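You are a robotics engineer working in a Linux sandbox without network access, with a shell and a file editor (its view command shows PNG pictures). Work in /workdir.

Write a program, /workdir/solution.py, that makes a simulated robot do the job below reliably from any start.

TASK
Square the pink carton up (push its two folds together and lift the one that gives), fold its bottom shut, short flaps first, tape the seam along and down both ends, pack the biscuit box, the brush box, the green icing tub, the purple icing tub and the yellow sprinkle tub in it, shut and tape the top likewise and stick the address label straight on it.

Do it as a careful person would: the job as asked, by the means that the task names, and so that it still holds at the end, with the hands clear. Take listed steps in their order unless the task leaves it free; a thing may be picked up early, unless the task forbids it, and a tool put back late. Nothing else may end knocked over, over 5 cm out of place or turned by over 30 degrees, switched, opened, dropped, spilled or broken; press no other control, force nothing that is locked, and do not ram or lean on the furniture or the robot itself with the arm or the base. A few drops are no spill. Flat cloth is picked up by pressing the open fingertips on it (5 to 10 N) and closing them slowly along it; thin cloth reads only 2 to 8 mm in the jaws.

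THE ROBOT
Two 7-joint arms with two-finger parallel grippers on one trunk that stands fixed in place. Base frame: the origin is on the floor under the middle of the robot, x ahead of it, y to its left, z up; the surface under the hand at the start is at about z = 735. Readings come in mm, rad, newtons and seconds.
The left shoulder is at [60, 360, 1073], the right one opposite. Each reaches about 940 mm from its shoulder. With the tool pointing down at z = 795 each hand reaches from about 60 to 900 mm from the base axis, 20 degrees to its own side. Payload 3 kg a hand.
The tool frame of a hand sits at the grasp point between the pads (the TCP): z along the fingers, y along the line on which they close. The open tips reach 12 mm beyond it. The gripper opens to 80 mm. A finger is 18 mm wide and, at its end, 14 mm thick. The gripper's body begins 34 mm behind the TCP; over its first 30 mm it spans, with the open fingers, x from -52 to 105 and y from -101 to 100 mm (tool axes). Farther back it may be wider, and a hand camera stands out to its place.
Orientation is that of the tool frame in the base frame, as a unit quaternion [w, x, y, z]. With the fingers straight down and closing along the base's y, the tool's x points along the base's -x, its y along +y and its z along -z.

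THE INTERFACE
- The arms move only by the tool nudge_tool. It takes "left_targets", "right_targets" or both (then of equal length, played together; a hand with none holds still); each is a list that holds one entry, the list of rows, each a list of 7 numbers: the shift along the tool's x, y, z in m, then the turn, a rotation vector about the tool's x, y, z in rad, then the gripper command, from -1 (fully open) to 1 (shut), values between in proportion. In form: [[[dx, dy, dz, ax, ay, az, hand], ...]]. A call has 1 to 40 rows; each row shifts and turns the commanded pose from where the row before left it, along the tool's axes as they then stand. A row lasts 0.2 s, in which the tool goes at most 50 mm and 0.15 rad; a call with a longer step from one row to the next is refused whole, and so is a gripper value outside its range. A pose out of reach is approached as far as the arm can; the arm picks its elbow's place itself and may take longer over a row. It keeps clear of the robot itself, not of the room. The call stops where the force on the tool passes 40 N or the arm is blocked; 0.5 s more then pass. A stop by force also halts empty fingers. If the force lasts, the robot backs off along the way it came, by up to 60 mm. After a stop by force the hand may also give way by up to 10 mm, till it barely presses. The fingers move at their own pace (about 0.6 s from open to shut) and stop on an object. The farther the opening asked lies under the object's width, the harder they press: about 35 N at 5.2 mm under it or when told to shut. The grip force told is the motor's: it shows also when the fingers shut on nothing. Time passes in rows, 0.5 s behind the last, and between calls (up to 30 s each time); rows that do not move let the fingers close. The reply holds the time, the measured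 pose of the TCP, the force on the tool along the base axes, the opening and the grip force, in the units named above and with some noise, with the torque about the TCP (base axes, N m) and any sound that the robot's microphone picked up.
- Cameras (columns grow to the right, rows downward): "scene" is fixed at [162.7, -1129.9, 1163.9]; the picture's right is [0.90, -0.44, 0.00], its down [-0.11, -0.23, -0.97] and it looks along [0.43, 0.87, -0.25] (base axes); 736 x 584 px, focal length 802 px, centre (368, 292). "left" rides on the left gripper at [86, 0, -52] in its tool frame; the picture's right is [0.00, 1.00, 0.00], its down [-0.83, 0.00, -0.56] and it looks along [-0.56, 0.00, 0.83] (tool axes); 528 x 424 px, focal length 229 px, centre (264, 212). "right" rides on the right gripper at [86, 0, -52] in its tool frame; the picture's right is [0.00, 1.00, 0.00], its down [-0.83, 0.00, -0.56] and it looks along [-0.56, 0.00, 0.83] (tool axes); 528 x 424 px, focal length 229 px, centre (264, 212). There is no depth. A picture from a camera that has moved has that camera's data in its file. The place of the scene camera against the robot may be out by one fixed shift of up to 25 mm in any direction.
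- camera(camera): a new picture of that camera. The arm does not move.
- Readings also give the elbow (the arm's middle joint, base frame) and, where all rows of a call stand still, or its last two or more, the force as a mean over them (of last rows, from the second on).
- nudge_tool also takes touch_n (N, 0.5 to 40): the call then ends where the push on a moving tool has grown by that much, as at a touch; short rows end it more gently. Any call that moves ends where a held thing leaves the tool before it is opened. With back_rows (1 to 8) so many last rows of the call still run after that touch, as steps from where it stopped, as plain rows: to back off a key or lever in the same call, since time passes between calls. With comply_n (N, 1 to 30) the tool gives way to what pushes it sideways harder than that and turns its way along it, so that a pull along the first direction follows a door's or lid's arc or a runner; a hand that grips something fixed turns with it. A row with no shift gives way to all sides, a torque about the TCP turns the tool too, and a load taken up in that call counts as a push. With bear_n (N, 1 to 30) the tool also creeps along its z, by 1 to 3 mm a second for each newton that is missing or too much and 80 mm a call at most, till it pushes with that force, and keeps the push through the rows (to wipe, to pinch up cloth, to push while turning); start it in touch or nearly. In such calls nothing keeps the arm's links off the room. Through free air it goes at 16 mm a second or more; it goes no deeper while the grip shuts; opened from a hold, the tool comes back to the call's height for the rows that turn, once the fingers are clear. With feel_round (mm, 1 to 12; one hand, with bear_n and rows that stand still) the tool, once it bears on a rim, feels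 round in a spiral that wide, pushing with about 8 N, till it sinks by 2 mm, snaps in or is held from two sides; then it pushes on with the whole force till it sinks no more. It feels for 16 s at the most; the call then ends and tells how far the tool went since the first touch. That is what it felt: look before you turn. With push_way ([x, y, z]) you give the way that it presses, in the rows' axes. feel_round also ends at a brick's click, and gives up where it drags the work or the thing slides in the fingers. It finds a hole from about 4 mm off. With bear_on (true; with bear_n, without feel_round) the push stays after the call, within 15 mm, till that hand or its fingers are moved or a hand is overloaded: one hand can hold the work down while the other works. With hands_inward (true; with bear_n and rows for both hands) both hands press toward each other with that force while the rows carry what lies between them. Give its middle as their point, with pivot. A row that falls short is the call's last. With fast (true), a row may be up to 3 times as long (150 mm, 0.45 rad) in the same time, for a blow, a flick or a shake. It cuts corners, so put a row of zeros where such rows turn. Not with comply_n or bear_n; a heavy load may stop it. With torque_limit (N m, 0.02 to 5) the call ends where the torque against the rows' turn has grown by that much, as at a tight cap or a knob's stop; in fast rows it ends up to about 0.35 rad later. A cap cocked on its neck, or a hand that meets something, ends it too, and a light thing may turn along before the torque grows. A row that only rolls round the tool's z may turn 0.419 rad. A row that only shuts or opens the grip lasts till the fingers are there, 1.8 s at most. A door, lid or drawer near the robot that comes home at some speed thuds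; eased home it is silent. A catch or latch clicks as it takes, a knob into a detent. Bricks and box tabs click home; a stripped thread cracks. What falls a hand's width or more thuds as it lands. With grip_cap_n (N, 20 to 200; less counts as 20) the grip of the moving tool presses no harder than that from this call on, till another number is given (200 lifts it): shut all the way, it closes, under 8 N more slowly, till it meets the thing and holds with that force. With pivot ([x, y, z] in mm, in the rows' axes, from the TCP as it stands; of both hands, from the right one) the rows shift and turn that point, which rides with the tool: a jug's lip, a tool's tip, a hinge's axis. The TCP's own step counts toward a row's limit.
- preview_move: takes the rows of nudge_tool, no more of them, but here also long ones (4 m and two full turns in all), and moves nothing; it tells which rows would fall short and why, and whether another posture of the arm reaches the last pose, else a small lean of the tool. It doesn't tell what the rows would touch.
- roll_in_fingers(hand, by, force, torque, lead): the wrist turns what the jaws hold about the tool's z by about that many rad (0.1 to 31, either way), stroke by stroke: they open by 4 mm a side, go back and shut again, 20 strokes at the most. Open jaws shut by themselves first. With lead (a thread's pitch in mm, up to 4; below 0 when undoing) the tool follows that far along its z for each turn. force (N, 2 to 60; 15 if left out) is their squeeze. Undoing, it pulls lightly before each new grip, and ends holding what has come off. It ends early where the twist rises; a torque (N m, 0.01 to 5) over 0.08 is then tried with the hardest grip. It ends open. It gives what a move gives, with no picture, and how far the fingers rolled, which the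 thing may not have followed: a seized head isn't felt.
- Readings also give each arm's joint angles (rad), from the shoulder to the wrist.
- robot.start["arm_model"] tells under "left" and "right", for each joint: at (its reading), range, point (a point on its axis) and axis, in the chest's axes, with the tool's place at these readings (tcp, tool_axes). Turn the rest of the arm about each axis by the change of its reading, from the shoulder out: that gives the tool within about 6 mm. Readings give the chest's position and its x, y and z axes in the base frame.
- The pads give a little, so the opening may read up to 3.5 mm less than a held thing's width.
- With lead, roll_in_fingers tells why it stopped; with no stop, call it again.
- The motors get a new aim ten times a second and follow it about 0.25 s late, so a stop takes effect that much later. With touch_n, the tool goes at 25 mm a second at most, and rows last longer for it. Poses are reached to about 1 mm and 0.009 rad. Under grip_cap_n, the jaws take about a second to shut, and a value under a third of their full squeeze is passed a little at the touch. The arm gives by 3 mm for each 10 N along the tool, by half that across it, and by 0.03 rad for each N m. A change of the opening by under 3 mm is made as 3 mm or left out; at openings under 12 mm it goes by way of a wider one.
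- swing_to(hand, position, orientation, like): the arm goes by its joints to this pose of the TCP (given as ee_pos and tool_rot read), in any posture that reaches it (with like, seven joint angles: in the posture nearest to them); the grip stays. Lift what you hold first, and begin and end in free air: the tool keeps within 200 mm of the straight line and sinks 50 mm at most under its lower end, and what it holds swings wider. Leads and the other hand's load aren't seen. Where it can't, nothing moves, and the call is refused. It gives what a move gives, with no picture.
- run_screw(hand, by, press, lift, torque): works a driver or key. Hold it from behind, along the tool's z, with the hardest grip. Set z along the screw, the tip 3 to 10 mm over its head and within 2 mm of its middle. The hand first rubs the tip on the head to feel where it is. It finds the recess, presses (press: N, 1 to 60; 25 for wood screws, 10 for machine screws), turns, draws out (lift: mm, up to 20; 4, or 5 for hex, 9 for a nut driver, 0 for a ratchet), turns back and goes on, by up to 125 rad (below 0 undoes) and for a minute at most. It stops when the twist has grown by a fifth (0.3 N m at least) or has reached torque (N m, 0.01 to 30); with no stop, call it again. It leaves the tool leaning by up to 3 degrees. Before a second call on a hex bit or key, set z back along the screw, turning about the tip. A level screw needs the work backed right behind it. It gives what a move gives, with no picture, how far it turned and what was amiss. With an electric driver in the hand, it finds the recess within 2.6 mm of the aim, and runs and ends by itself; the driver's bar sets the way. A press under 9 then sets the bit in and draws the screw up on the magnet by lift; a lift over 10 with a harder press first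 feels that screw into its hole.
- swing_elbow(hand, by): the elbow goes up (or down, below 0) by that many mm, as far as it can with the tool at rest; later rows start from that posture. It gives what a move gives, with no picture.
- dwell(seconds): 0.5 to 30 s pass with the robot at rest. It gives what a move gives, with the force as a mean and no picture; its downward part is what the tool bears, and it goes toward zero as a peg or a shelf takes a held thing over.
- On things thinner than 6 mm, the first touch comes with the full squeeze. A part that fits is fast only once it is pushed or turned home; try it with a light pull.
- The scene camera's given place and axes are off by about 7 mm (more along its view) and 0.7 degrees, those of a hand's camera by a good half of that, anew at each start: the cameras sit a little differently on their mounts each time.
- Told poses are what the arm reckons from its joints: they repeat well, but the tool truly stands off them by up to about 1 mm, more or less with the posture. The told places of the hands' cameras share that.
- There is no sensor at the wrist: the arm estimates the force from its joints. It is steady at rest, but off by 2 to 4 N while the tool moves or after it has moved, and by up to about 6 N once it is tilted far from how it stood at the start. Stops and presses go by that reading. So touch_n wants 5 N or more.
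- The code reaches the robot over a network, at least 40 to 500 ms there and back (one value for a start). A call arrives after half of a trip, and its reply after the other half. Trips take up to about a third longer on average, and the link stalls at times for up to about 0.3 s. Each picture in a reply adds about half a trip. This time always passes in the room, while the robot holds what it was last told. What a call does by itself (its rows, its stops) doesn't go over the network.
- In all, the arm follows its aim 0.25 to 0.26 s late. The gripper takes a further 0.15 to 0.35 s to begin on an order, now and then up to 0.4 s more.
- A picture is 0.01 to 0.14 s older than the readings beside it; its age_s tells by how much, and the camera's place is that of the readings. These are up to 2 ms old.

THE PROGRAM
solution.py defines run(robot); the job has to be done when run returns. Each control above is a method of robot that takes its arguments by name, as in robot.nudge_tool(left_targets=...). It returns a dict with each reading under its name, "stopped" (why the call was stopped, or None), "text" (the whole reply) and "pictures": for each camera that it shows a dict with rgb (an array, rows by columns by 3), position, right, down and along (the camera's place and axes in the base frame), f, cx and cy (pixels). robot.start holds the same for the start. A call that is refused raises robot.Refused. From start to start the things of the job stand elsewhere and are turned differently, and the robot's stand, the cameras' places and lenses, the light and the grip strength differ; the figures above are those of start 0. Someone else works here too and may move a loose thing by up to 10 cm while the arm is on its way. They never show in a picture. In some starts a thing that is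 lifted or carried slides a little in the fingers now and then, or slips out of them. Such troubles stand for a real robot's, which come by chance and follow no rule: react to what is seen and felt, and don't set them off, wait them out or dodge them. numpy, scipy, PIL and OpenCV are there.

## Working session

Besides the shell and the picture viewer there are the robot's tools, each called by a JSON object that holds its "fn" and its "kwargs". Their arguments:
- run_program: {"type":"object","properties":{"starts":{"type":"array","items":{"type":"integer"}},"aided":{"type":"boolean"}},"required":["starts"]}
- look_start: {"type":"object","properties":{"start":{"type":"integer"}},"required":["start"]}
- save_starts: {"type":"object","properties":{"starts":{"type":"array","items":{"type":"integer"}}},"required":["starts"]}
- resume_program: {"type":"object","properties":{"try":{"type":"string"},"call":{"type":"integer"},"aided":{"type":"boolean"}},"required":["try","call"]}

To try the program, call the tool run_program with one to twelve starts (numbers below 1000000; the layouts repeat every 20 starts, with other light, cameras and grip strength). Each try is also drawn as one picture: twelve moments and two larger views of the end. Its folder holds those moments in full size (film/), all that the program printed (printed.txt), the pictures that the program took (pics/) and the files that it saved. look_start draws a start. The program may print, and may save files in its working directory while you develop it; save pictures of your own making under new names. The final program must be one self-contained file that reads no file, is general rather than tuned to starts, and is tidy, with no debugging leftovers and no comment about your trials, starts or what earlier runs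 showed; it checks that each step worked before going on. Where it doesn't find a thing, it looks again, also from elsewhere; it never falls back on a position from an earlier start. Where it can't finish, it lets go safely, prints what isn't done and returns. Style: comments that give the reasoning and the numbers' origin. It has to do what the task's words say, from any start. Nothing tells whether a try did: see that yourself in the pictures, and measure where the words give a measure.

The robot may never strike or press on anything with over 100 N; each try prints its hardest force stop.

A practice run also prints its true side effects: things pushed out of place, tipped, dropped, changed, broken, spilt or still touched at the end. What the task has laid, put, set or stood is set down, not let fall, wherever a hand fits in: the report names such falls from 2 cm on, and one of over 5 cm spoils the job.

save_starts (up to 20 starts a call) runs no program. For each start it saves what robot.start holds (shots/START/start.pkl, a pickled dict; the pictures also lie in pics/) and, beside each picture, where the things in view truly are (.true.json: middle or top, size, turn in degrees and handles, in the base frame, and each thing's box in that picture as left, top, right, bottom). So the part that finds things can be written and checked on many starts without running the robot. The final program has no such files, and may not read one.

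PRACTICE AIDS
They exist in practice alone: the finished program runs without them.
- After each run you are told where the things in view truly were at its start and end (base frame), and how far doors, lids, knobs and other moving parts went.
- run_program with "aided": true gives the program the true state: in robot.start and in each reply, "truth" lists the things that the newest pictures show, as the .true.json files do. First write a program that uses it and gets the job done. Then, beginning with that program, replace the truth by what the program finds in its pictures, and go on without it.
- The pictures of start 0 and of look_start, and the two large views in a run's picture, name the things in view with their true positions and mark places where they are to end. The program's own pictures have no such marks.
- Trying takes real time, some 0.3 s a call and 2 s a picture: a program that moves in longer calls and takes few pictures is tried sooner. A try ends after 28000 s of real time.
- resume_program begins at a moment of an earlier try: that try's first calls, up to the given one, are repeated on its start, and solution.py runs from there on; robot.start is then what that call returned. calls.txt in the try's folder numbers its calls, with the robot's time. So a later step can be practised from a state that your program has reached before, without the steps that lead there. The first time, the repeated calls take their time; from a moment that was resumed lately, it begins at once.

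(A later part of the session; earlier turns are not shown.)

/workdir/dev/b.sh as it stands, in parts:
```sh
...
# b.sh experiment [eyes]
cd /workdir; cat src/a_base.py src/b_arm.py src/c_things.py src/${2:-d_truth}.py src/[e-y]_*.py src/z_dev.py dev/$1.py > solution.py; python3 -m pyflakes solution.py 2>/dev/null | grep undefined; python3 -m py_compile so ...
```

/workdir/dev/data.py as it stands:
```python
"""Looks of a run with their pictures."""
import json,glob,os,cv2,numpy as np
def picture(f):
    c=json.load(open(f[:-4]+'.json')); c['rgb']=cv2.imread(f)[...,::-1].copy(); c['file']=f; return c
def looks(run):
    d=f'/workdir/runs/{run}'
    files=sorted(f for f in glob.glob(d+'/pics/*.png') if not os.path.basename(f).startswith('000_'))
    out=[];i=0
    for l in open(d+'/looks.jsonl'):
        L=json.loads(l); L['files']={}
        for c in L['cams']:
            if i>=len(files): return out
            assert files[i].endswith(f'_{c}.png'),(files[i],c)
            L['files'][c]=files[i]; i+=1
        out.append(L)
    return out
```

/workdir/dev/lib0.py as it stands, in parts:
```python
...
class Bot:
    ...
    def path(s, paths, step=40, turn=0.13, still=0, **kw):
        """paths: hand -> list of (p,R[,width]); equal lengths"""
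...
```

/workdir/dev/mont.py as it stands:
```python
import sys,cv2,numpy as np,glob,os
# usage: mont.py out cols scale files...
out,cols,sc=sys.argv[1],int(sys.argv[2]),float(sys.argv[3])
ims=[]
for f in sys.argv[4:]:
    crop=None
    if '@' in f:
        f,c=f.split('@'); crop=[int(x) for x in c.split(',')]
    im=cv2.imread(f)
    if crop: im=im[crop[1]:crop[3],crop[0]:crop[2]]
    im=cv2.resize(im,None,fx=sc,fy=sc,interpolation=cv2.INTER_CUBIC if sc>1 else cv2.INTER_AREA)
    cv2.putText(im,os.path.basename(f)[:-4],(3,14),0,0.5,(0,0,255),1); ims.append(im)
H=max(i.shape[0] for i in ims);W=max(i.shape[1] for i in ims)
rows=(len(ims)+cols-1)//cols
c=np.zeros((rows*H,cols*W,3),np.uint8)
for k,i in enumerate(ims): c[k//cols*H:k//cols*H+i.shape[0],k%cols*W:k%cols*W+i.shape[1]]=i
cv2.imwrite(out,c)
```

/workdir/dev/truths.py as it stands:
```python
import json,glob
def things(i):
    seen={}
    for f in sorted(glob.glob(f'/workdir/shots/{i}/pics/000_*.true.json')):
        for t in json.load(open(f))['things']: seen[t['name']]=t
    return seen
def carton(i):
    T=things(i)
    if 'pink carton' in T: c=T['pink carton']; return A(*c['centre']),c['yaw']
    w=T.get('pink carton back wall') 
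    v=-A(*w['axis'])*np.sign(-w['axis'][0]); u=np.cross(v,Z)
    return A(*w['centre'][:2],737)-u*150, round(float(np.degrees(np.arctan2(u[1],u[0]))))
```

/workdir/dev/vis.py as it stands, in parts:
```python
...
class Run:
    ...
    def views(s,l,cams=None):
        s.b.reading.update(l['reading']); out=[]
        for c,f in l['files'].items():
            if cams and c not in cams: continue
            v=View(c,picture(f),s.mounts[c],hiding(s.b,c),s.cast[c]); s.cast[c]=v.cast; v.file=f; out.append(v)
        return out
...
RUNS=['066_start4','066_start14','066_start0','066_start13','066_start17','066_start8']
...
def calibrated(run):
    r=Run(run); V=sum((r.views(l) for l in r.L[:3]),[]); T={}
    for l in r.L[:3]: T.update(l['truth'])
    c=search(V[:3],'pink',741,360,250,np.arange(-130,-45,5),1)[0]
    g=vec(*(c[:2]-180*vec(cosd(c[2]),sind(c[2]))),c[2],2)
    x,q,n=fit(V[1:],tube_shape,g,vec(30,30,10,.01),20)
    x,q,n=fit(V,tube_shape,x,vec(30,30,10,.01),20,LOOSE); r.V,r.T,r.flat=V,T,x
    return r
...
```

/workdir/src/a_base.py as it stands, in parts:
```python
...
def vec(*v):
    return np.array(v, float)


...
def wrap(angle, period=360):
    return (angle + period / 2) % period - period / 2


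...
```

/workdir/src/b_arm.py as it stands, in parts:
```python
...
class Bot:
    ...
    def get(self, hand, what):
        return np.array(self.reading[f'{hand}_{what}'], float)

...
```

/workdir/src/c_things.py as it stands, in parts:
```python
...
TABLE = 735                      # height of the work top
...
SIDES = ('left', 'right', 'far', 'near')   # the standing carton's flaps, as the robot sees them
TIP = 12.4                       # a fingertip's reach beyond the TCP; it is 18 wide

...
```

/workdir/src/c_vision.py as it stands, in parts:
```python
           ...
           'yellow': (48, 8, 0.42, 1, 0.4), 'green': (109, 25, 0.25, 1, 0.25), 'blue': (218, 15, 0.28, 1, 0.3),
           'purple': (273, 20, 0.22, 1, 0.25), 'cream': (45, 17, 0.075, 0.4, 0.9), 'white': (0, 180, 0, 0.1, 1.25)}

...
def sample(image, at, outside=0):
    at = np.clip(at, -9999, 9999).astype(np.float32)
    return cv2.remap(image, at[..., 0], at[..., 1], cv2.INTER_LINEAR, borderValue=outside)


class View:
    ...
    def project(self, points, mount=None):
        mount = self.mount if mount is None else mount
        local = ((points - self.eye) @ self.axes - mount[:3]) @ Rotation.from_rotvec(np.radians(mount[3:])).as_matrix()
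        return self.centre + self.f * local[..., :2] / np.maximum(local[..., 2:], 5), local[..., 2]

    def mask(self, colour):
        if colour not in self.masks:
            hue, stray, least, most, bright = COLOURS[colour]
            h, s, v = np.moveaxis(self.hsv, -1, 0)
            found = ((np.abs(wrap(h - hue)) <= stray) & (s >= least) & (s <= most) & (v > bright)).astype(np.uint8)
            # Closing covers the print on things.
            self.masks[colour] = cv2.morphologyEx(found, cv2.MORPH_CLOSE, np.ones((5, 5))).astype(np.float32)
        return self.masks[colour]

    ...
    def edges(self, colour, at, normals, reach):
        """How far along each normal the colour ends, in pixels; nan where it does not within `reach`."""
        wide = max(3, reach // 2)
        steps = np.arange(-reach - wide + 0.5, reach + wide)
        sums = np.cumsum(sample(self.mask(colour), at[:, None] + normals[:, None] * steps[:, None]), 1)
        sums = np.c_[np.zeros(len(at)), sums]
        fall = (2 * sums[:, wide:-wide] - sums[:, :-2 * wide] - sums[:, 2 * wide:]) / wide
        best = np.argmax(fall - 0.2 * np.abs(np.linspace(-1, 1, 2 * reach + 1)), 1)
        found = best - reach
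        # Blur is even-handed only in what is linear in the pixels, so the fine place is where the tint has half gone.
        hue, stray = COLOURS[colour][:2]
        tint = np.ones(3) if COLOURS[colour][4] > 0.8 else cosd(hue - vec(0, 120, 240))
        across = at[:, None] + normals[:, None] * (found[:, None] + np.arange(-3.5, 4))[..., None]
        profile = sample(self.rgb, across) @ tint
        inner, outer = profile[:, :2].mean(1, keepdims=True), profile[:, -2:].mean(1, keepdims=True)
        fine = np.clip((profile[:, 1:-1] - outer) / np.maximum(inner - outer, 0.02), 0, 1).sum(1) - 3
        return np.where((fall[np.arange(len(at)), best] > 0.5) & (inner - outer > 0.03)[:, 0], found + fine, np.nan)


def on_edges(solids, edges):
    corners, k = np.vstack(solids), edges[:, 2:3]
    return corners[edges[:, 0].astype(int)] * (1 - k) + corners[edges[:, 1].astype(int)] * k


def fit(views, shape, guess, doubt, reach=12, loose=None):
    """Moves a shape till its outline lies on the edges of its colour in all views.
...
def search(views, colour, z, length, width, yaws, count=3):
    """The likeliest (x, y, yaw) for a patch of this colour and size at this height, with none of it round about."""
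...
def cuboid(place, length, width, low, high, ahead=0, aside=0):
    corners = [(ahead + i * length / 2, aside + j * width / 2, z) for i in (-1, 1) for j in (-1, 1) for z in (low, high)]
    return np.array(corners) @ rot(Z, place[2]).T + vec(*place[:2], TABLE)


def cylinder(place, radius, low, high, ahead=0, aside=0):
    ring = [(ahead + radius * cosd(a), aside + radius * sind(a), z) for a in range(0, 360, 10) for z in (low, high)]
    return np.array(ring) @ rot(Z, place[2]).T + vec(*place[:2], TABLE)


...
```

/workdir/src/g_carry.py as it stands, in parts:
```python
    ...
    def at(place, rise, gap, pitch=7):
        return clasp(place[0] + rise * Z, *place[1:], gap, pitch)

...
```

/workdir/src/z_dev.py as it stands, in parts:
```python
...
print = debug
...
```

View /workdir/v/a.png

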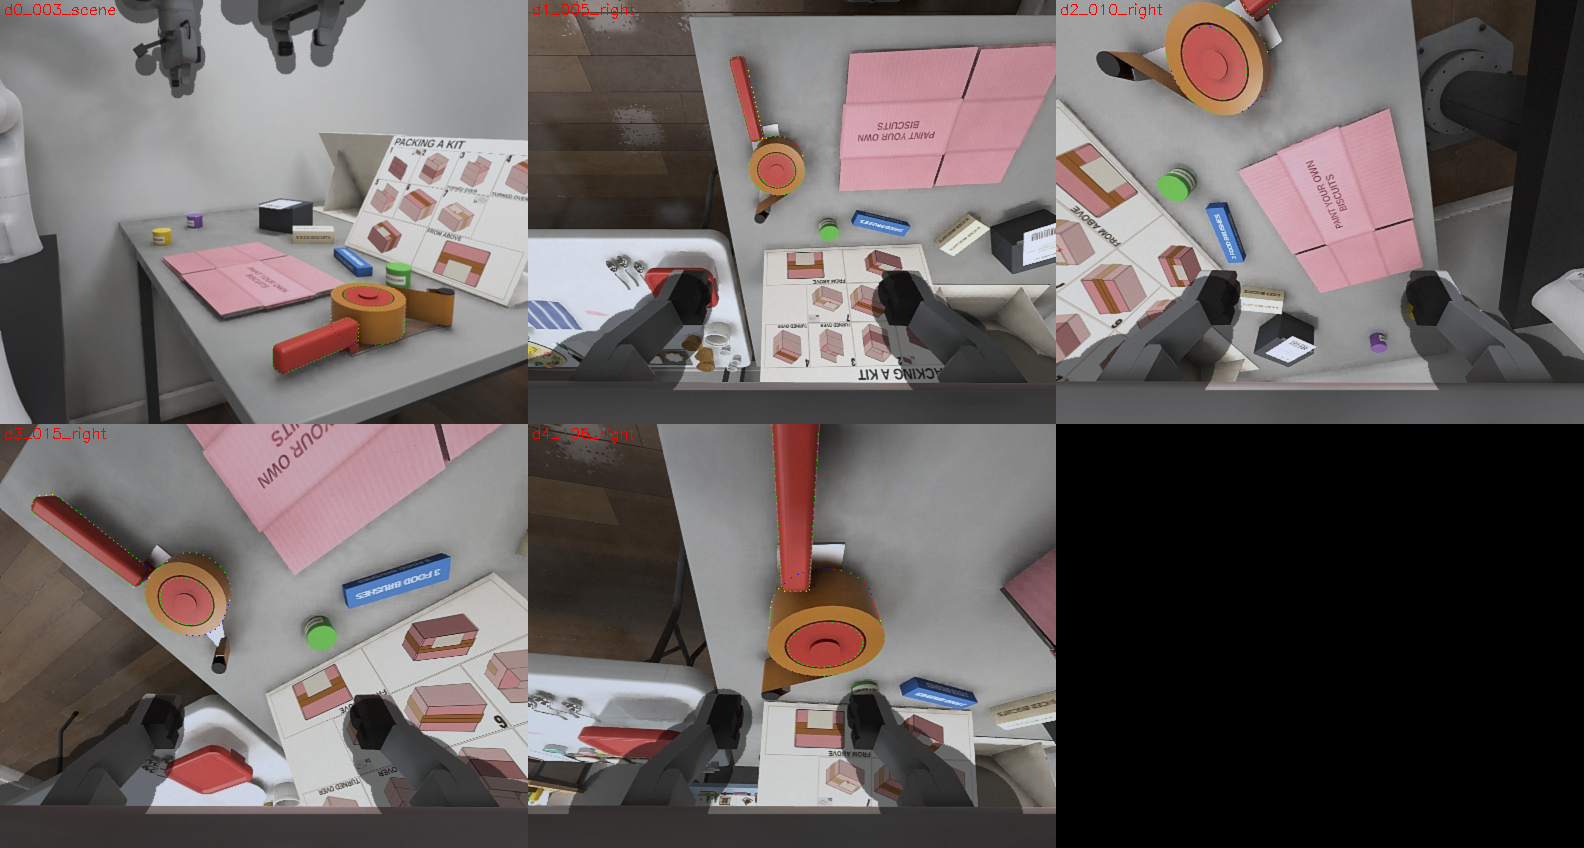

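```bash
cd /workdir; python3 - <<'E'
s=open('src/c_vision.py').read()
a=s.index("        # Blur is even-handed"); b=s.index("def on_edges")
s=s[:a]+'''        # Blur is even-handed in the pixels' values, so the fine place is where half of their change is made.
        # Hue counts for more than brightness there, since shadows lie along edges.
        profile = sample(self.rgb, at[:, None] + normals[:, None] * (found[:, None] + np.arange(-3.5, 4))[..., None])
        profile -= profile[:, -2:].mean(1, keepdims=True)
        change = profile[:, :2].mean(1, keepdims=True)
        tint = change - 0.9 * change.mean(2, keepdims=True)
        fine = np.clip(np.sum(profile * tint, 2) / (np.sum(change * tint, 2) + 1e-6), 0, 1)[:, 1:-1].sum(1) - 3
        return np.where(fall[np.arange(len(at)), best] > 0.5, found + fine, np.nan)


'''+s[b:]
s=s.replace("""            found = ((np.abs(wrap(h - hue)) <= stray) & (s >= least) & (s <= most) & (v > bright)).astype(np.uint8)
            # Closing covers the print on things.
            self.masks[colour] = cv2.morphologyEx(found, cv2.MORPH_CLOSE, np.ones((5, 5))).astype(np.float32)
""","""            found = (np.abs(wrap(h - hue)) <= stray) & (s >= least) & (s <= most) & (v > bright)
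            if colour == 'cream':
                found |= (s < least) & (v > 1.4)           # in strong light it burns out to white
            # Closing covers the print on things.
            self.masks[colour] = cv2.morphologyEx(found.astype(np.float32), cv2.MORPH_CLOSE, np.ones((5, 5)))
""")
s=s.replace("'cream': (45, 17, 0.075, 0.4, 0.9)","'cream': (45, 17, 0.09, 0.5, 0.3)")
s+='''

def goods_shape(name):
    length, width, height, colour = GOODS[name]
    if length == width:
        return lambda place, eye: {colour: [cylinder(place, 23.8, 0, 34.2)]}
    return lambda place, eye: {colour: [cuboid(place, length, width, 0, height)]}


def gun_shape(place, eye):
    """The handle, the hub and the roll of the lying tape gun."""
    return {'red': [cuboid(place, 128, 20.7, 15.3, 43.4, 6.5), cylinder(place, 35, 53, 53.7, 130.5, 27.2)],
            'orange': [cylinder(place, 53.2, 5, 54.2, 130.5, 27.2)]}


def label_shape(height):
    return lambda place, eye: {'white': [cuboid(place, LABEL_LENGTH, LABEL_WIDTH, height - TABLE, height - TABLE)]}
'''
open('src/c_vision.py','w').write(s)
s=open('src/c_things.py').read()
s=s.replace("""TIP = 12.4 ""","""# Length, width, height and colour of the goods, in the order of packing.
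GOODS = {'green icing tub': (48, 48, 36, 'green'), 'purple icing tub': (48, 48, 36, 'purple'),
         'yellow sprinkle tub': (48, 48, 36, 'yellow'), 'biscuit box': (105, 52, 34, 'cream'),
         'brush box': (140, 34, 20, 'blue')}
LABEL_LENGTH, LABEL_WIDTH, FEEDER_TOP = 114, 76, TABLE + 75
TIP = 12.4 """)
open('src/c_things.py','w').write(s)
E
cat > dev/v6.py <<'E'
exec(open('/workdir/dev/vis.py').read())
rng=np.random.default_rng(0)
def find(V,shape,guesses,doubt):
    F=[fit(V,shape,g,doubt,20) for g in guesses]
    F.sort(key=lambda f:-f[1]*min(f[2],60)); return F
def show(tag,F,t,per=180):
    if not F: print(tag,'NONE'); return
    e=F[0][0][:3]-t; e[2]=wrap(e[2],per) if per else 0
    print('  ',tag,e,'q %.2f n %d'%F[0][1:],'others',[(round(float(f[1]),2),int(f[2])) for f in F[1:] if np.hypot(*(f[0]-F[0][0])[:2])>5])
def goods(V,name):
    l,w,h,c=GOODS[name]; return find(V,goods_shape(name),search(V,c,TABLE+h,l,w,np.arange(0,180,10) if l!=w else [0]),vec(30,30,20))
def gun(V): return find(V,gun_shape,[p+vec(0,0,k) for p in search(V,'red',TABLE+43,128,24,np.arange(-90,90,8),2) for k in (0,180)],vec(30,30,20))
def label(V): return find(V,label_shape(FEEDER_TOP),search(V,'white',FEEDER_TOP,114,76,np.arange(-90,90,10)),vec(30,30,20))
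def one(V,name,T):
    t=T.get(name)
    if not t: print('   no truth',name); return
    if name in GOODS: show(name,goods(V,name),vec(*t['centre'][:2],t['yaw']),180*('box' in name))
    elif 'gun' in name: show(name,gun(V),vec(*t['handles'][0][:2],t['yaw']),360)
    else: show(name,label(V),vec(*t['centre'][:2],t['yaw']+90))
for run in RUNS:
    r=calibrated(run); print(run); t0=time.time()
    for name in [*GOODS,'red tape gun','address label']: one(r.V,name,r.T)
    print('   time',time.time()-t0); k=0
    for l in r.L[3:]:
        if l['kind'].startswith('thing'): one(r.views(l),l['kind'][6:],l['truth'])
        if l['kind']=='gun': one(r.views(l),'red tape gun',l['truth'])
        if l['kind']=='label': one(r.views(l,['left']),'address label',l['truth'])
E
python3 dev/v6.py
```

```text
066_start4
   green icing tub [-0.4  0.2  0. ] q 0.65 n 154 others []
   purple icing tub [-2.2  0.8  0. ] q 0.79 n 109 others []
   yellow sprinkle tub [-2.3  0.8  0. ] q 0.93 n 122 others []
   biscuit box [-2.8  3.3  0.5] q 0.87 n 154 others [(0.29, 55), (0.26, 21)]
   brush box [-1.2  1.1 -0.2] q 0.91 n 224 others []
   red tape gun [0.7 1.1 0.3] q 0.58 n 338 others [(0.34, 113), (0.33, 109)]
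   address label [-2.8  1.4  0.3] q 0.71 n 125 others [(0.55, 16), (0.23, 31)]
   time 2.5199031829833984
   red tape gun [  13.     0.9 -179.4] q 0.97 n 61 others [(0.83, 128), (0.12, 12), (0.11, 5)]
   green icing tub [ 1.7 -0.5  0. ] q 1.00 n 38 others []
   green icing tub [ 2.4 -0.8  0. ] q 0.88 n 35 others []
   purple icing tub [-1.  0.  0.] q 0.95 n 36 others []
   purple icing tub [-0.3  0.6  0. ] q 0.74 n 31 others []
   yellow sprinkle tub [1.9 1.6 0. ] q 0.53 n 20 others []
   yellow sprinkle tub [-0.4  0.4  0. ] q 0.62 n 26 others []
   biscuit box [-2.4  1.2  0.7] q 1.00 n 46 others [(0.46, 27), (0.38, 21)]
   biscuit box [0.  1.2 0.8] q 0.97 n 84 others [(0.58, 49), (0.18, 21)]
   brush box [ 1.6 -0.1 -0.2] q 1.00 n 55 others []
   brush box [ 1.7 -0.1 -0.2] q 0.90 n 86 others [(0.65, 56)]
   red tape gun [ 12.6   0.3 180. ] q 0.97 n 63 others [(0.82, 128), (0.19, 12), (0.15, 7)]
   address label [177.8  17.   63.2] q 0.43 n 15 others [(0.3, 18), (0.26, 8)]
   address label [2.8 1.6 1.1] q 0.65 n 47 others [(0.11, 2), (0.06, 1)]
066_start14
   green icing tub [ 0.3 -0.5  0. ] q 0.72 n 167 others []
   purple icing tub [-2.4  1.6  0. ] q 0.89 n 80 others []
   yellow sprinkle tub [-2.  -0.2  0. ] q 0.86 n 88 others []
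   biscuit box [-2.   0.7 -0.6] q 0.98 n 210 others [(0.29, 64), (0.1, 6)]
   brush box [-1.5 -0.6  0.1] q 0.83 n 224 others []
   red tape gun [ 0.4 -0.8 -0. ] q 0.86 n 477 others [(0.56, 152), (0.56, 151)]
   address label [-1.3  1.   0.4] q 0.96 n 207 others [(0.24, 34)]
   time 2.389225959777832
   red tape gun [  13.1    0.4 -179.8] q 0.98 n 64 others [(0.82, 129), (0.23, 19), (0.0, 0)]
   green icing tub [ 1.2 -1.1  0. ] q 0.97 n 37 others []
   green icing tub [ 1.5 -1.5  0. ] q 0.76 n 32 others []
   purple icing tub [ 1.1 -0.   0. ] q 1.00 n 38 others []
   purple icing tub [1.6 0.3 0. ] q 0.86 n 36 others []
   yellow sprinkle tub [ 0.4 -1.3  0. ] q 0.84 n 32 others []
   yellow sprinkle tub [ 1.3 -1.3  0. ] q 0.98 n 41 others []
   biscuit box [0.3 0.7 0.1] q 1.00 n 46 others [(0.34, 10), (0.17, 7)]
   biscuit box [-0.2  0.9  0.1] q 0.92 n 79 others [(0.58, 49), (0.42, 43)]
   brush box [-0.1  0.6  0.2] q 1.00 n 57 others []
   brush box [0.1 0.5 0.2] q 0.90 n 88 others [(0.71, 63), (0.64, 55)]
   red tape gun [-0.7 -2.  -0.5] q 0.65 n 105 others [(0.56, 39), (0.2, 18), (0.16, 11)]
   address label [0.  0.9 0.1] q 0.98 n 62 others []
   address label [-0.2  1.3  0.1] q 1.00 n 73 others []
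066_start0
   green icing tub [-0.3 -0.4  0. ] q 0.61 n 149 others []
   purple icing tub [-0.5  0.9  0. ] q 0.76 n 104 others []
   yellow sprinkle tub [1.4 0.5 0. ] q 0.99 n 220 others []
   biscuit box [-0.8 -0.5  0.8] q 0.99 n 182 others [(0.28, 49), (0.42, 31)]
   brush box [-1.1 -0.4  0.5] q 0.93 n 243 others []
   red tape gun [-0.  -0.2  0.5] q 0.64 n 386 others [(0.35, 157), (0.35, 157)]
   address label [ 1.5 -0.1 -0.2] q 0.95 n 162 others [(0.45, 43), (0.26, 34)]
   time 2.5312366485595703
   red tape gun [  12.7    0.1 -179.5] q 0.99 n 66 others [(0.85, 135), (0.85, 135)]
   green icing tub [0.5 0.1 0. ] q 1.00 n 38 others []
   green icing tub [ 0.6 -0.2  0. ] q 0.93 n 39 others []
   purple icing tub [0.2 0.2 0. ] q 0.82 n 31 others []
   purple icing tub [ 0.7 -0.4  0. ] q 0.74 n 31 others []
   yellow sprinkle tub [ 4.  -0.7  0. ] q 0.66 n 25 others []
   yellow sprinkle tub [ 1.6 -0.4  0. ] q 1.00 n 42 others []
   biscuit box [-0.2 -0.7  0.5] q 1.00 n 46 others [(0.55, 29), (0.55, 17)]
   biscuit box [-0.4 -1.1  0.6] q 0.94 n 84 others [(0.18, 17), (0.12, 11)]
   brush box [-0.   0.3  0.6] q 1.00 n 55 others []
   brush box [-0.2  0.6  0.6] q 0.95 n 91 others [(0.67, 58)]
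066_start13
   green icing tub [-1.6  0.5  0. ] q 0.70 n 164 others []
   purple icing tub [-0.9  0.6  0. ] q 0.96 n 129 others []
   yellow sprinkle tub [-0.4  2.   0. ] q 0.81 n 131 others []
   biscuit box [-4.2  0.9 -0.1] q 0.95 n 179 others [(0.32, 25), (0.27, 12)]
   brush box [-2.8  1.2 -0.2] q 0.84 n 227 others []
   red tape gun [-0.1  0.4 -0.3] q 0.75 n 438 others [(0.58, 156), (0.21, 41), (0.07, 14)]
   address label [-1.6 -0.8  0.1] q 1.00 n 184 others [(0.28, 56), (0.19, 15)]
   time 2.4143030643463135
   red tape gun [ 12.    0.9 179.9] q 0.97 n 61 others [(0.83, 130), (0.83, 130), (0.69, 56)]
   green icing tub [0.2 0.4 0. ] q 1.00 n 38 others []
   green icing tub [ 0.9 -0.7  0. ] q 0.71 n 30 others []
   purple icing tub [-1.   1.5  0. ] q 0.84 n 32 others []
   purple icing tub [ 6.2 12.8  0. ] q 0.68 n 27 others []
066_start17
   green icing tub [ 0.4 -0.2  0. ] q 0.60 n 142 others []
   purple icing tub [ 0.3 -0.5  0. ] q 0.78 n 166 others []
   yellow sprinkle tub [ 0.7 -0.2  0. ] q 0.70 n 105 others []
   biscuit box [-1.5  1.   0.5] q 0.60 n 123 others []
   brush box [-1.6 -0.  -0.2] q 0.80 n 214 others []
   red tape gun [ 1.2 -1.9 -0. ] q 0.67 n 377 others [(0.3, 99), (0.29, 96)]
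   address label [-0.7 -0.4 -0.1] q 0.88 n 189 others [(0.19, 30), (0.18, 14)]
   time 2.454380989074707
066_start8
   green icing tub [-1.4 -1.3  0. ] q 0.64 n 144 others []
   purple icing tub [ 0.9 -1.   0. ] q 0.92 n 207 others []
   yellow sprinkle tub [0.9 0.7 0. ] q 0.89 n 152 others []
   biscuit box [-3.3  0.2  0.7] q 0.86 n 168 others [(0.33, 15), (0.33, 11)]
   brush box [-0.9 -1.5 -0.2] q 0.87 n 223 others []
   red tape gun [-1.4 -2.   0.2] q 0.84 n 451 others [(0.51, 137), (0.17, 24), (0.07, 11)]
   address label [-3.  -1.3  0.1] q 0.99 n 201 others [(0.25, 31)]
   time 2.412383556365967
```

```bash
cd /workdir; cat > dev/v7.py <<'E'
exec(open('/workdir/dev/vis.py').read())
r=calibrated(RUNS[0]); ims=[]
V=[r.views(l,['left'])[0] for l in r.L if l['kind']=='label'][:2]+[r.V[1]]
for v in V:
    a=np.clip(v.rgb[...,::-1]*150,0,255).astype(np.uint8); m=(np.dstack([v.mask('white'),v.mask('cream'),v.mask('white')])*255).astype(np.uint8); ims.append(np.vstack([a,m]))
    at=v.project(vec(744,262,810)+np.array([[0,0,0],[20,25,0],[-20,-25,0],[40,0,0]]))[0]; print(v.cast,np.round(sample(v.hsv,at[None])[0].astype(float)*[1,100,100]).tolist())
cv2.imwrite('v/a.png',np.hstack(ims))
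E
python3 dev/v7.py
```

```text
[192.9 190.1 176.9] [[220.0, 11.0, 139.0], [221.0, 10.0, 137.0], [223.0, 7.0, 102.0], [222.0, 11.0, 139.0]]
[176.2 173.8 161. ] [[223.0, 10.0, 158.0], [221.0, 9.0, 143.0], [221.0, 7.0, 110.0], [224.0, 10.0, 158.0]]
[172.4 169.8 158. ] [[221.0, 10.0, 145.0], [221.0, 11.0, 147.0], [226.0, 6.0, 114.0], [221.0, 11.0, 147.0]]
```

View /workdir/v/a.png

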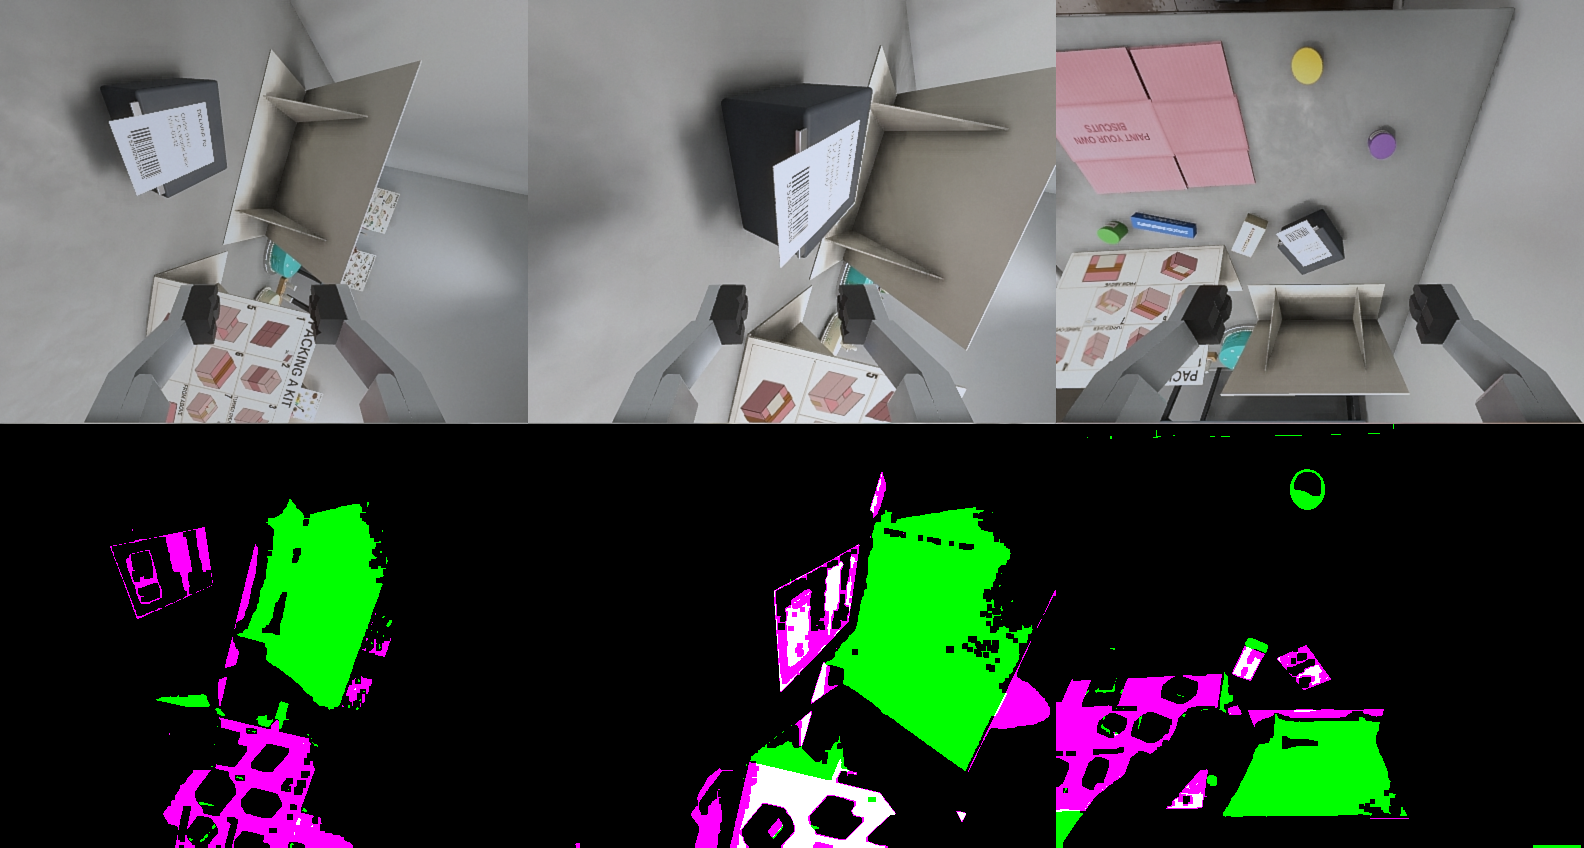

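```bash
cd /workdir; python3 - <<'E'
import sys; sys.path.insert(0,'dev')
from data import *
for run in ['066_start4','066_start14','066_start0','066_start13','066_start17','066_start8']:
    last={}; print(run)
    for l in looks(run):
        for k,t in l['truth'].items():
            if 'centre' not in t or 'moves' in t: continue
            if k in last:
                d=np.array(t['centre'])-last[k][0]
                if np.linalg.norm(d[:2])>7 and abs(d[2])<3 and not (k=='pink carton' and l['step']=='pack') and 'gun in' not in l['kind']: print('  ',k,d,t['yaw']-last[k][1],'between',last[k][2],'and',l['n'],l['kind'],l['step'],l['reading']['t'])
            last[k]=(np.array(t['centre']),t['yaw'],l['n'])
E
grep -n -i "someone\|slip\|slid" runs/066_start*/calls.txt runs/066_start*/log.txt | head
```

```text
066_start4
   pink carton [  5. -84.   0.] 0.0 between 22 and 34 tube stand 54.9
   pink carton [ 19. -32.   0.] -11.0 between 51 and 57 box splay 92.3
   pink carton [  0. -18.   0.] -3.0 between 201 and 206 box splay long 401.0
   biscuit box [ 5. 13.  0.] 3.0 between 339 and 345 box pack 609.1
   brush box [ 5. 13.  0.] 3.0 between 339 and 345 box pack 609.1
   green icing tub [ 6. 14.  0.] 3.0 between 339 and 345 box pack 609.1
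   purple icing tub [ 7. 11.  0.] 3.0 between 339 and 345 box pack 609.1
   yellow sprinkle tub [ 4. 13.  0.] 3.0 between 339 and 345 box pack 609.1
066_start14
   pink carton [  0. -82.   0.] 0.0 between 22 and 34 tube stand 52.7
   pink carton [-22.  31.   0.] -14.0 between 200 and 205 box splay long 388.5
   red tape gun [  3. -12.   0.] 3.0 between 191 and 215 box splay short 410.9
   green icing tub [-27.  41.   0.] 16.0 between 272 and 278 box pack 498.5
   purple icing tub [-29.  19.   0.] 16.0 between 272 and 278 box pack 498.5
   green icing tub [   3. -131.   -1.] -2.0 between 284 and 290 box pack 513.8
   purple icing tub [   3. -127.    0.] -2.0 between 284 and 290 box pack 513.8
   carton leaflet [14.  0.  0.] -1.0 between 228 and 316 thing biscuit box pack 551.3
   biscuit box [-47.   6.   0.] 3.0 between 340 and 346 box pack 586.0
   green icing tub [-46.   8.   0.] 2.0 between 340 and 346 box pack 586.0
   purple icing tub [-47.   4.   0.] 2.0 between 340 and 346 box pack 586.0
   yellow sprinkle tub [-48.   6.   0.] 2.0 between 340 and 346 box pack 586.0
   biscuit box [102.  -1.   0.] 0.0 between 374 and 380 box pack 630.3
   brush box [102.  -1.   0.] 0.0 between 374 and 380 box pack 630.3
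   green icing tub [102.  -1.   0.] 0.0 between 374 and 380 box pack 630.3
   purple icing tub [102.  -1.   0.] 0.0 between 374 and 380 box pack 630.3
   yellow sprinkle tub [102.  -1.   0.] 0.0 between 374 and 380 box pack 630.3
   biscuit box [-5. 44.  0.] -2.0 between 386 and 392 box pack 642.6
   brush box [-5. 44.  0.] -3.0 between 386 and 392 box pack 642.6
   green icing tub [-6. 42.  0.] -2.0 between 386 and 392 box pack 642.6
   purple icing tub [-6. 45.  0.] -3.0 between 386 and 392 box pack 642.6
   yellow sprinkle tub [-4. 43.  0.] -2.0 between 386 and 392 box pack 642.6
066_start0
   pink carton [-25. -78.   0.] 1.0 between 22 and 34 tube stand 58.3
   pink carton [ 15. -30.   0.] -12.0 between 51 and 57 box splay 96.6
   pink carton [ 10. -65.   0.] -11.0 between 200 and 205 box splay long 415.9
   biscuit box [-19.  17.   0.] 11.0 between 338 and 344 box pack 634.3
   brush box [-19.  17.   0.] 11.0 between 338 and 344 box pack 634.3
   green icing tub [-14.  23.   0.] 10.0 between 338 and 344 box pack 634.3
   purple icing tub [-15.   9.   0.] 11.0 between 338 and 344 box pack 634.3
   yellow sprinkle tub [-25.  17.   0.] 11.0 between 338 and 344 box pack 634.3
   biscuit box [ 0. 31.  0.] -1.0 between 350 and 356 box pack 649.8
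   brush box [ 0. 31.  0.] 0.0 between 350 and 356 box pack 649.8
   green icing tub [ 0. 30.  0.] 0.0 between 350 and 356 box pack 649.8
   purple icing tub [ 0. 31.  0.] -1.0 between 350 and 356 box pack 649.8
   yellow sprinkle tub [ 0. 31.  0.] -1.0 between 350 and 356 box pack 649.8
   pink carton [-1.  7.  0.] -2.0 between 362 and 373 box top long 696.5
   biscuit box [-1. 10.  0.] -1.0 between 362 and 373 box top long 696.5
   brush box [-1. 10.  0.] -2.0 between 362 and 373 box top long 696.5
   yellow sprinkle tub [ 0. 10.  0.] -2.0 between 362 and 373 box top long 696.5
   pink carton [-20.   6.   0.] 2.0 between 373 and 378  top long 708.4
   biscuit box [-19.   3.   0.] 2.0 between 373 and 378  top long 708.4
   brush box [-19.   2.   0.] 2.0 between 373 and 378  top long 708.4
   yellow sprinkle tub [-20.   2.   0.] 2.0 between 373 and 378  top long 708.4
066_start13
   pink carton [-24. -82.   0.] 1.0 between 22 and 34 tube stand 60.3
   pink carton [ -33. -101.    0.] -1.0 between 51 and 57 box splay 100.5
   pink carton [-1. -7.  0.] 1.0 between 66 and 76 box long 154.5
   pink carton [  1. -15.   0.] -3.0 between 199 and 204 box splay long 425.6
   purple icing tub [-36. -52.   0.] 2.0 between 247 and 249 thing purple icing tub pack 509.9
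   green icing tub [-11.  10.   0.] 5.0 between 271 and 277 box pack 549.7
   purple icing tub [-11.   3.   0.] 4.0 between 271 and 277 box pack 549.7
   green icing tub [   3. -105.    0.] -2.0 between 281 and 287  pack 562.9
   purple icing tub [   3. -102.    0.] -2.0 between 281 and 287  pack 562.9
066_start17
   pink carton [-23.   0.   0.] 2.0 between 9 and 32 tube stand 40.6
   pink carton [-11. -78.   0.] 0.0 between 32 and 44 tube stand 73.1
   pink carton [  6. -10.   0.] -14.0 between 61 and 67 box splay 111.5
066_start8
   pink carton [ 17. -37.   0.] 0.0 between 22 and 28  stand 42.4
   yellow sprinkle tub [  1. 100.   0.] 1.0 between 22 and 28  stand 42.4
runs/066_start17/log.txt:19:slid #20 t=26.7 L[ 722.3  158.1 1010.1] F[ 0.6  0.7 -1. ] w80.0 g0 | R[596.8 -31.3 759.9] F[ 1.5 -0.1  3.5] w80.0 g0
```

```bash
cd /workdir; python3 - <<'E'
import sys,json,glob; sys.path.insert(0,'dev')
from truths import things
import collections
C=collections.Counter()
for i in range(20):
    T=things(i); C.update(T.keys())
    print(i,[(k[:9],t.get('centre'),t.get('yaw'),t.get('size')) for k,t in T.items() if 'leaflet' in k or not any(w in k for w in('pink','tub','box','label','gun'))],[(k[:3],t['centre'][:2]) for k,t in T.items() if k.endswith(('tub','box')) and t['centre'][0]>690])
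print(C)
E
grep -h -i "leaflet" runs/066_start14/printed.txt runs/066_start14/calls.txt | head -3
```

```text
0 [] [('bis', [786.0, 44.0]), ('bru', [792.0, -124.0]), ('gre', [752.0, -253.0])]
1 [] [('gre', [692.0, -3.0])]
2 [] [('bis', [782.0, 221.0]), ('bru', [704.0, -9.0]), ('gre', [723.0, -145.0])]
3 [] [('bis', [783.0, 119.0]), ('bru', [743.0, -155.0])]
4 [] [('bis', [765.0, 119.0]), ('bru', [735.0, -85.0]), ('gre', [747.0, -213.0])]
5 [] [('bis', [791.0, 118.0]), ('bru', [781.0, -79.0]), ('gre', [745.0, -205.0])]
6 [('carton le', [808.0, -269.0, 868.0], -80.0, [420.0, 193.0, 265.0])] []
7 [] [('bis', [737.0, 85.0])]
8 [('carton le', [882.0, -215.0, 868.0], -94.0, [420.0, 193.0, 265.0])] [('bis', [813.0, 81.0]), ('bru', [711.0, 24.0])]
9 [('carton le', [839.0, -273.0, 868.0], -100.0, [420.0, 193.0, 265.0])] []
10 [] [('bis', [721.0, 78.0]), ('bru', [739.0, -78.0]), ('gre', [715.0, -246.0])]
11 [] [('bis', [847.0, 70.0]), ('bru', [799.0, -85.0]), ('gre', [801.0, -210.0])]
12 [] [('bis', [745.0, 45.0]), ('bru', [736.0, -158.0]), ('yel', [845.0, 29.0])]
13 [] [('bis', [769.0, 68.0]), ('bru', [716.0, -93.0])]
14 [('carton le', [769.0, -245.0, 868.0], -90.0, [420.0, 193.0, 265.0])] []
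15 [] [('bis', [791.0, 139.0]), ('gre', [700.0, 18.0])]
16 [] [('bis', [702.0, 145.0])]
17 [] [('bis', [807.0, 80.0]), ('bru', [803.0, -70.0]), ('gre', [792.0, -231.0])]
18 [] [('bis', [736.0, 146.0]), ('bru', [713.0, -104.0]), ('gre', [726.0, -247.0])]
19 [] [('bis', [749.0, 93.0]), ('gre', [748.0, -41.0])]
Counter({'biscuit box': 20, 'pink carton inside': 20, 'brush box': 20, 'green icing tub': 20, 'purple icing tub': 20, 'yellow sprinkle tub': 20, 'address label': 20, 'pink carton': 19, 'pink carton back top flap': 18, 'pink carton back wall': 17, 'pink carton right wall': 17, 'pink carton right bottom flap': 13, 'pink carton right top flap': 13, 'pink carton front top flap': 13, 'pink carton back bottom flap': 12, 'red tape gun': 12, 'label feeder': 12, 'pink carton left top flap': 11, 'pink carton left wall': 9, 'pink carton left bottom flap': 5, 'pink carton front bottom flap': 4, 'carton leaflet': 4})
```

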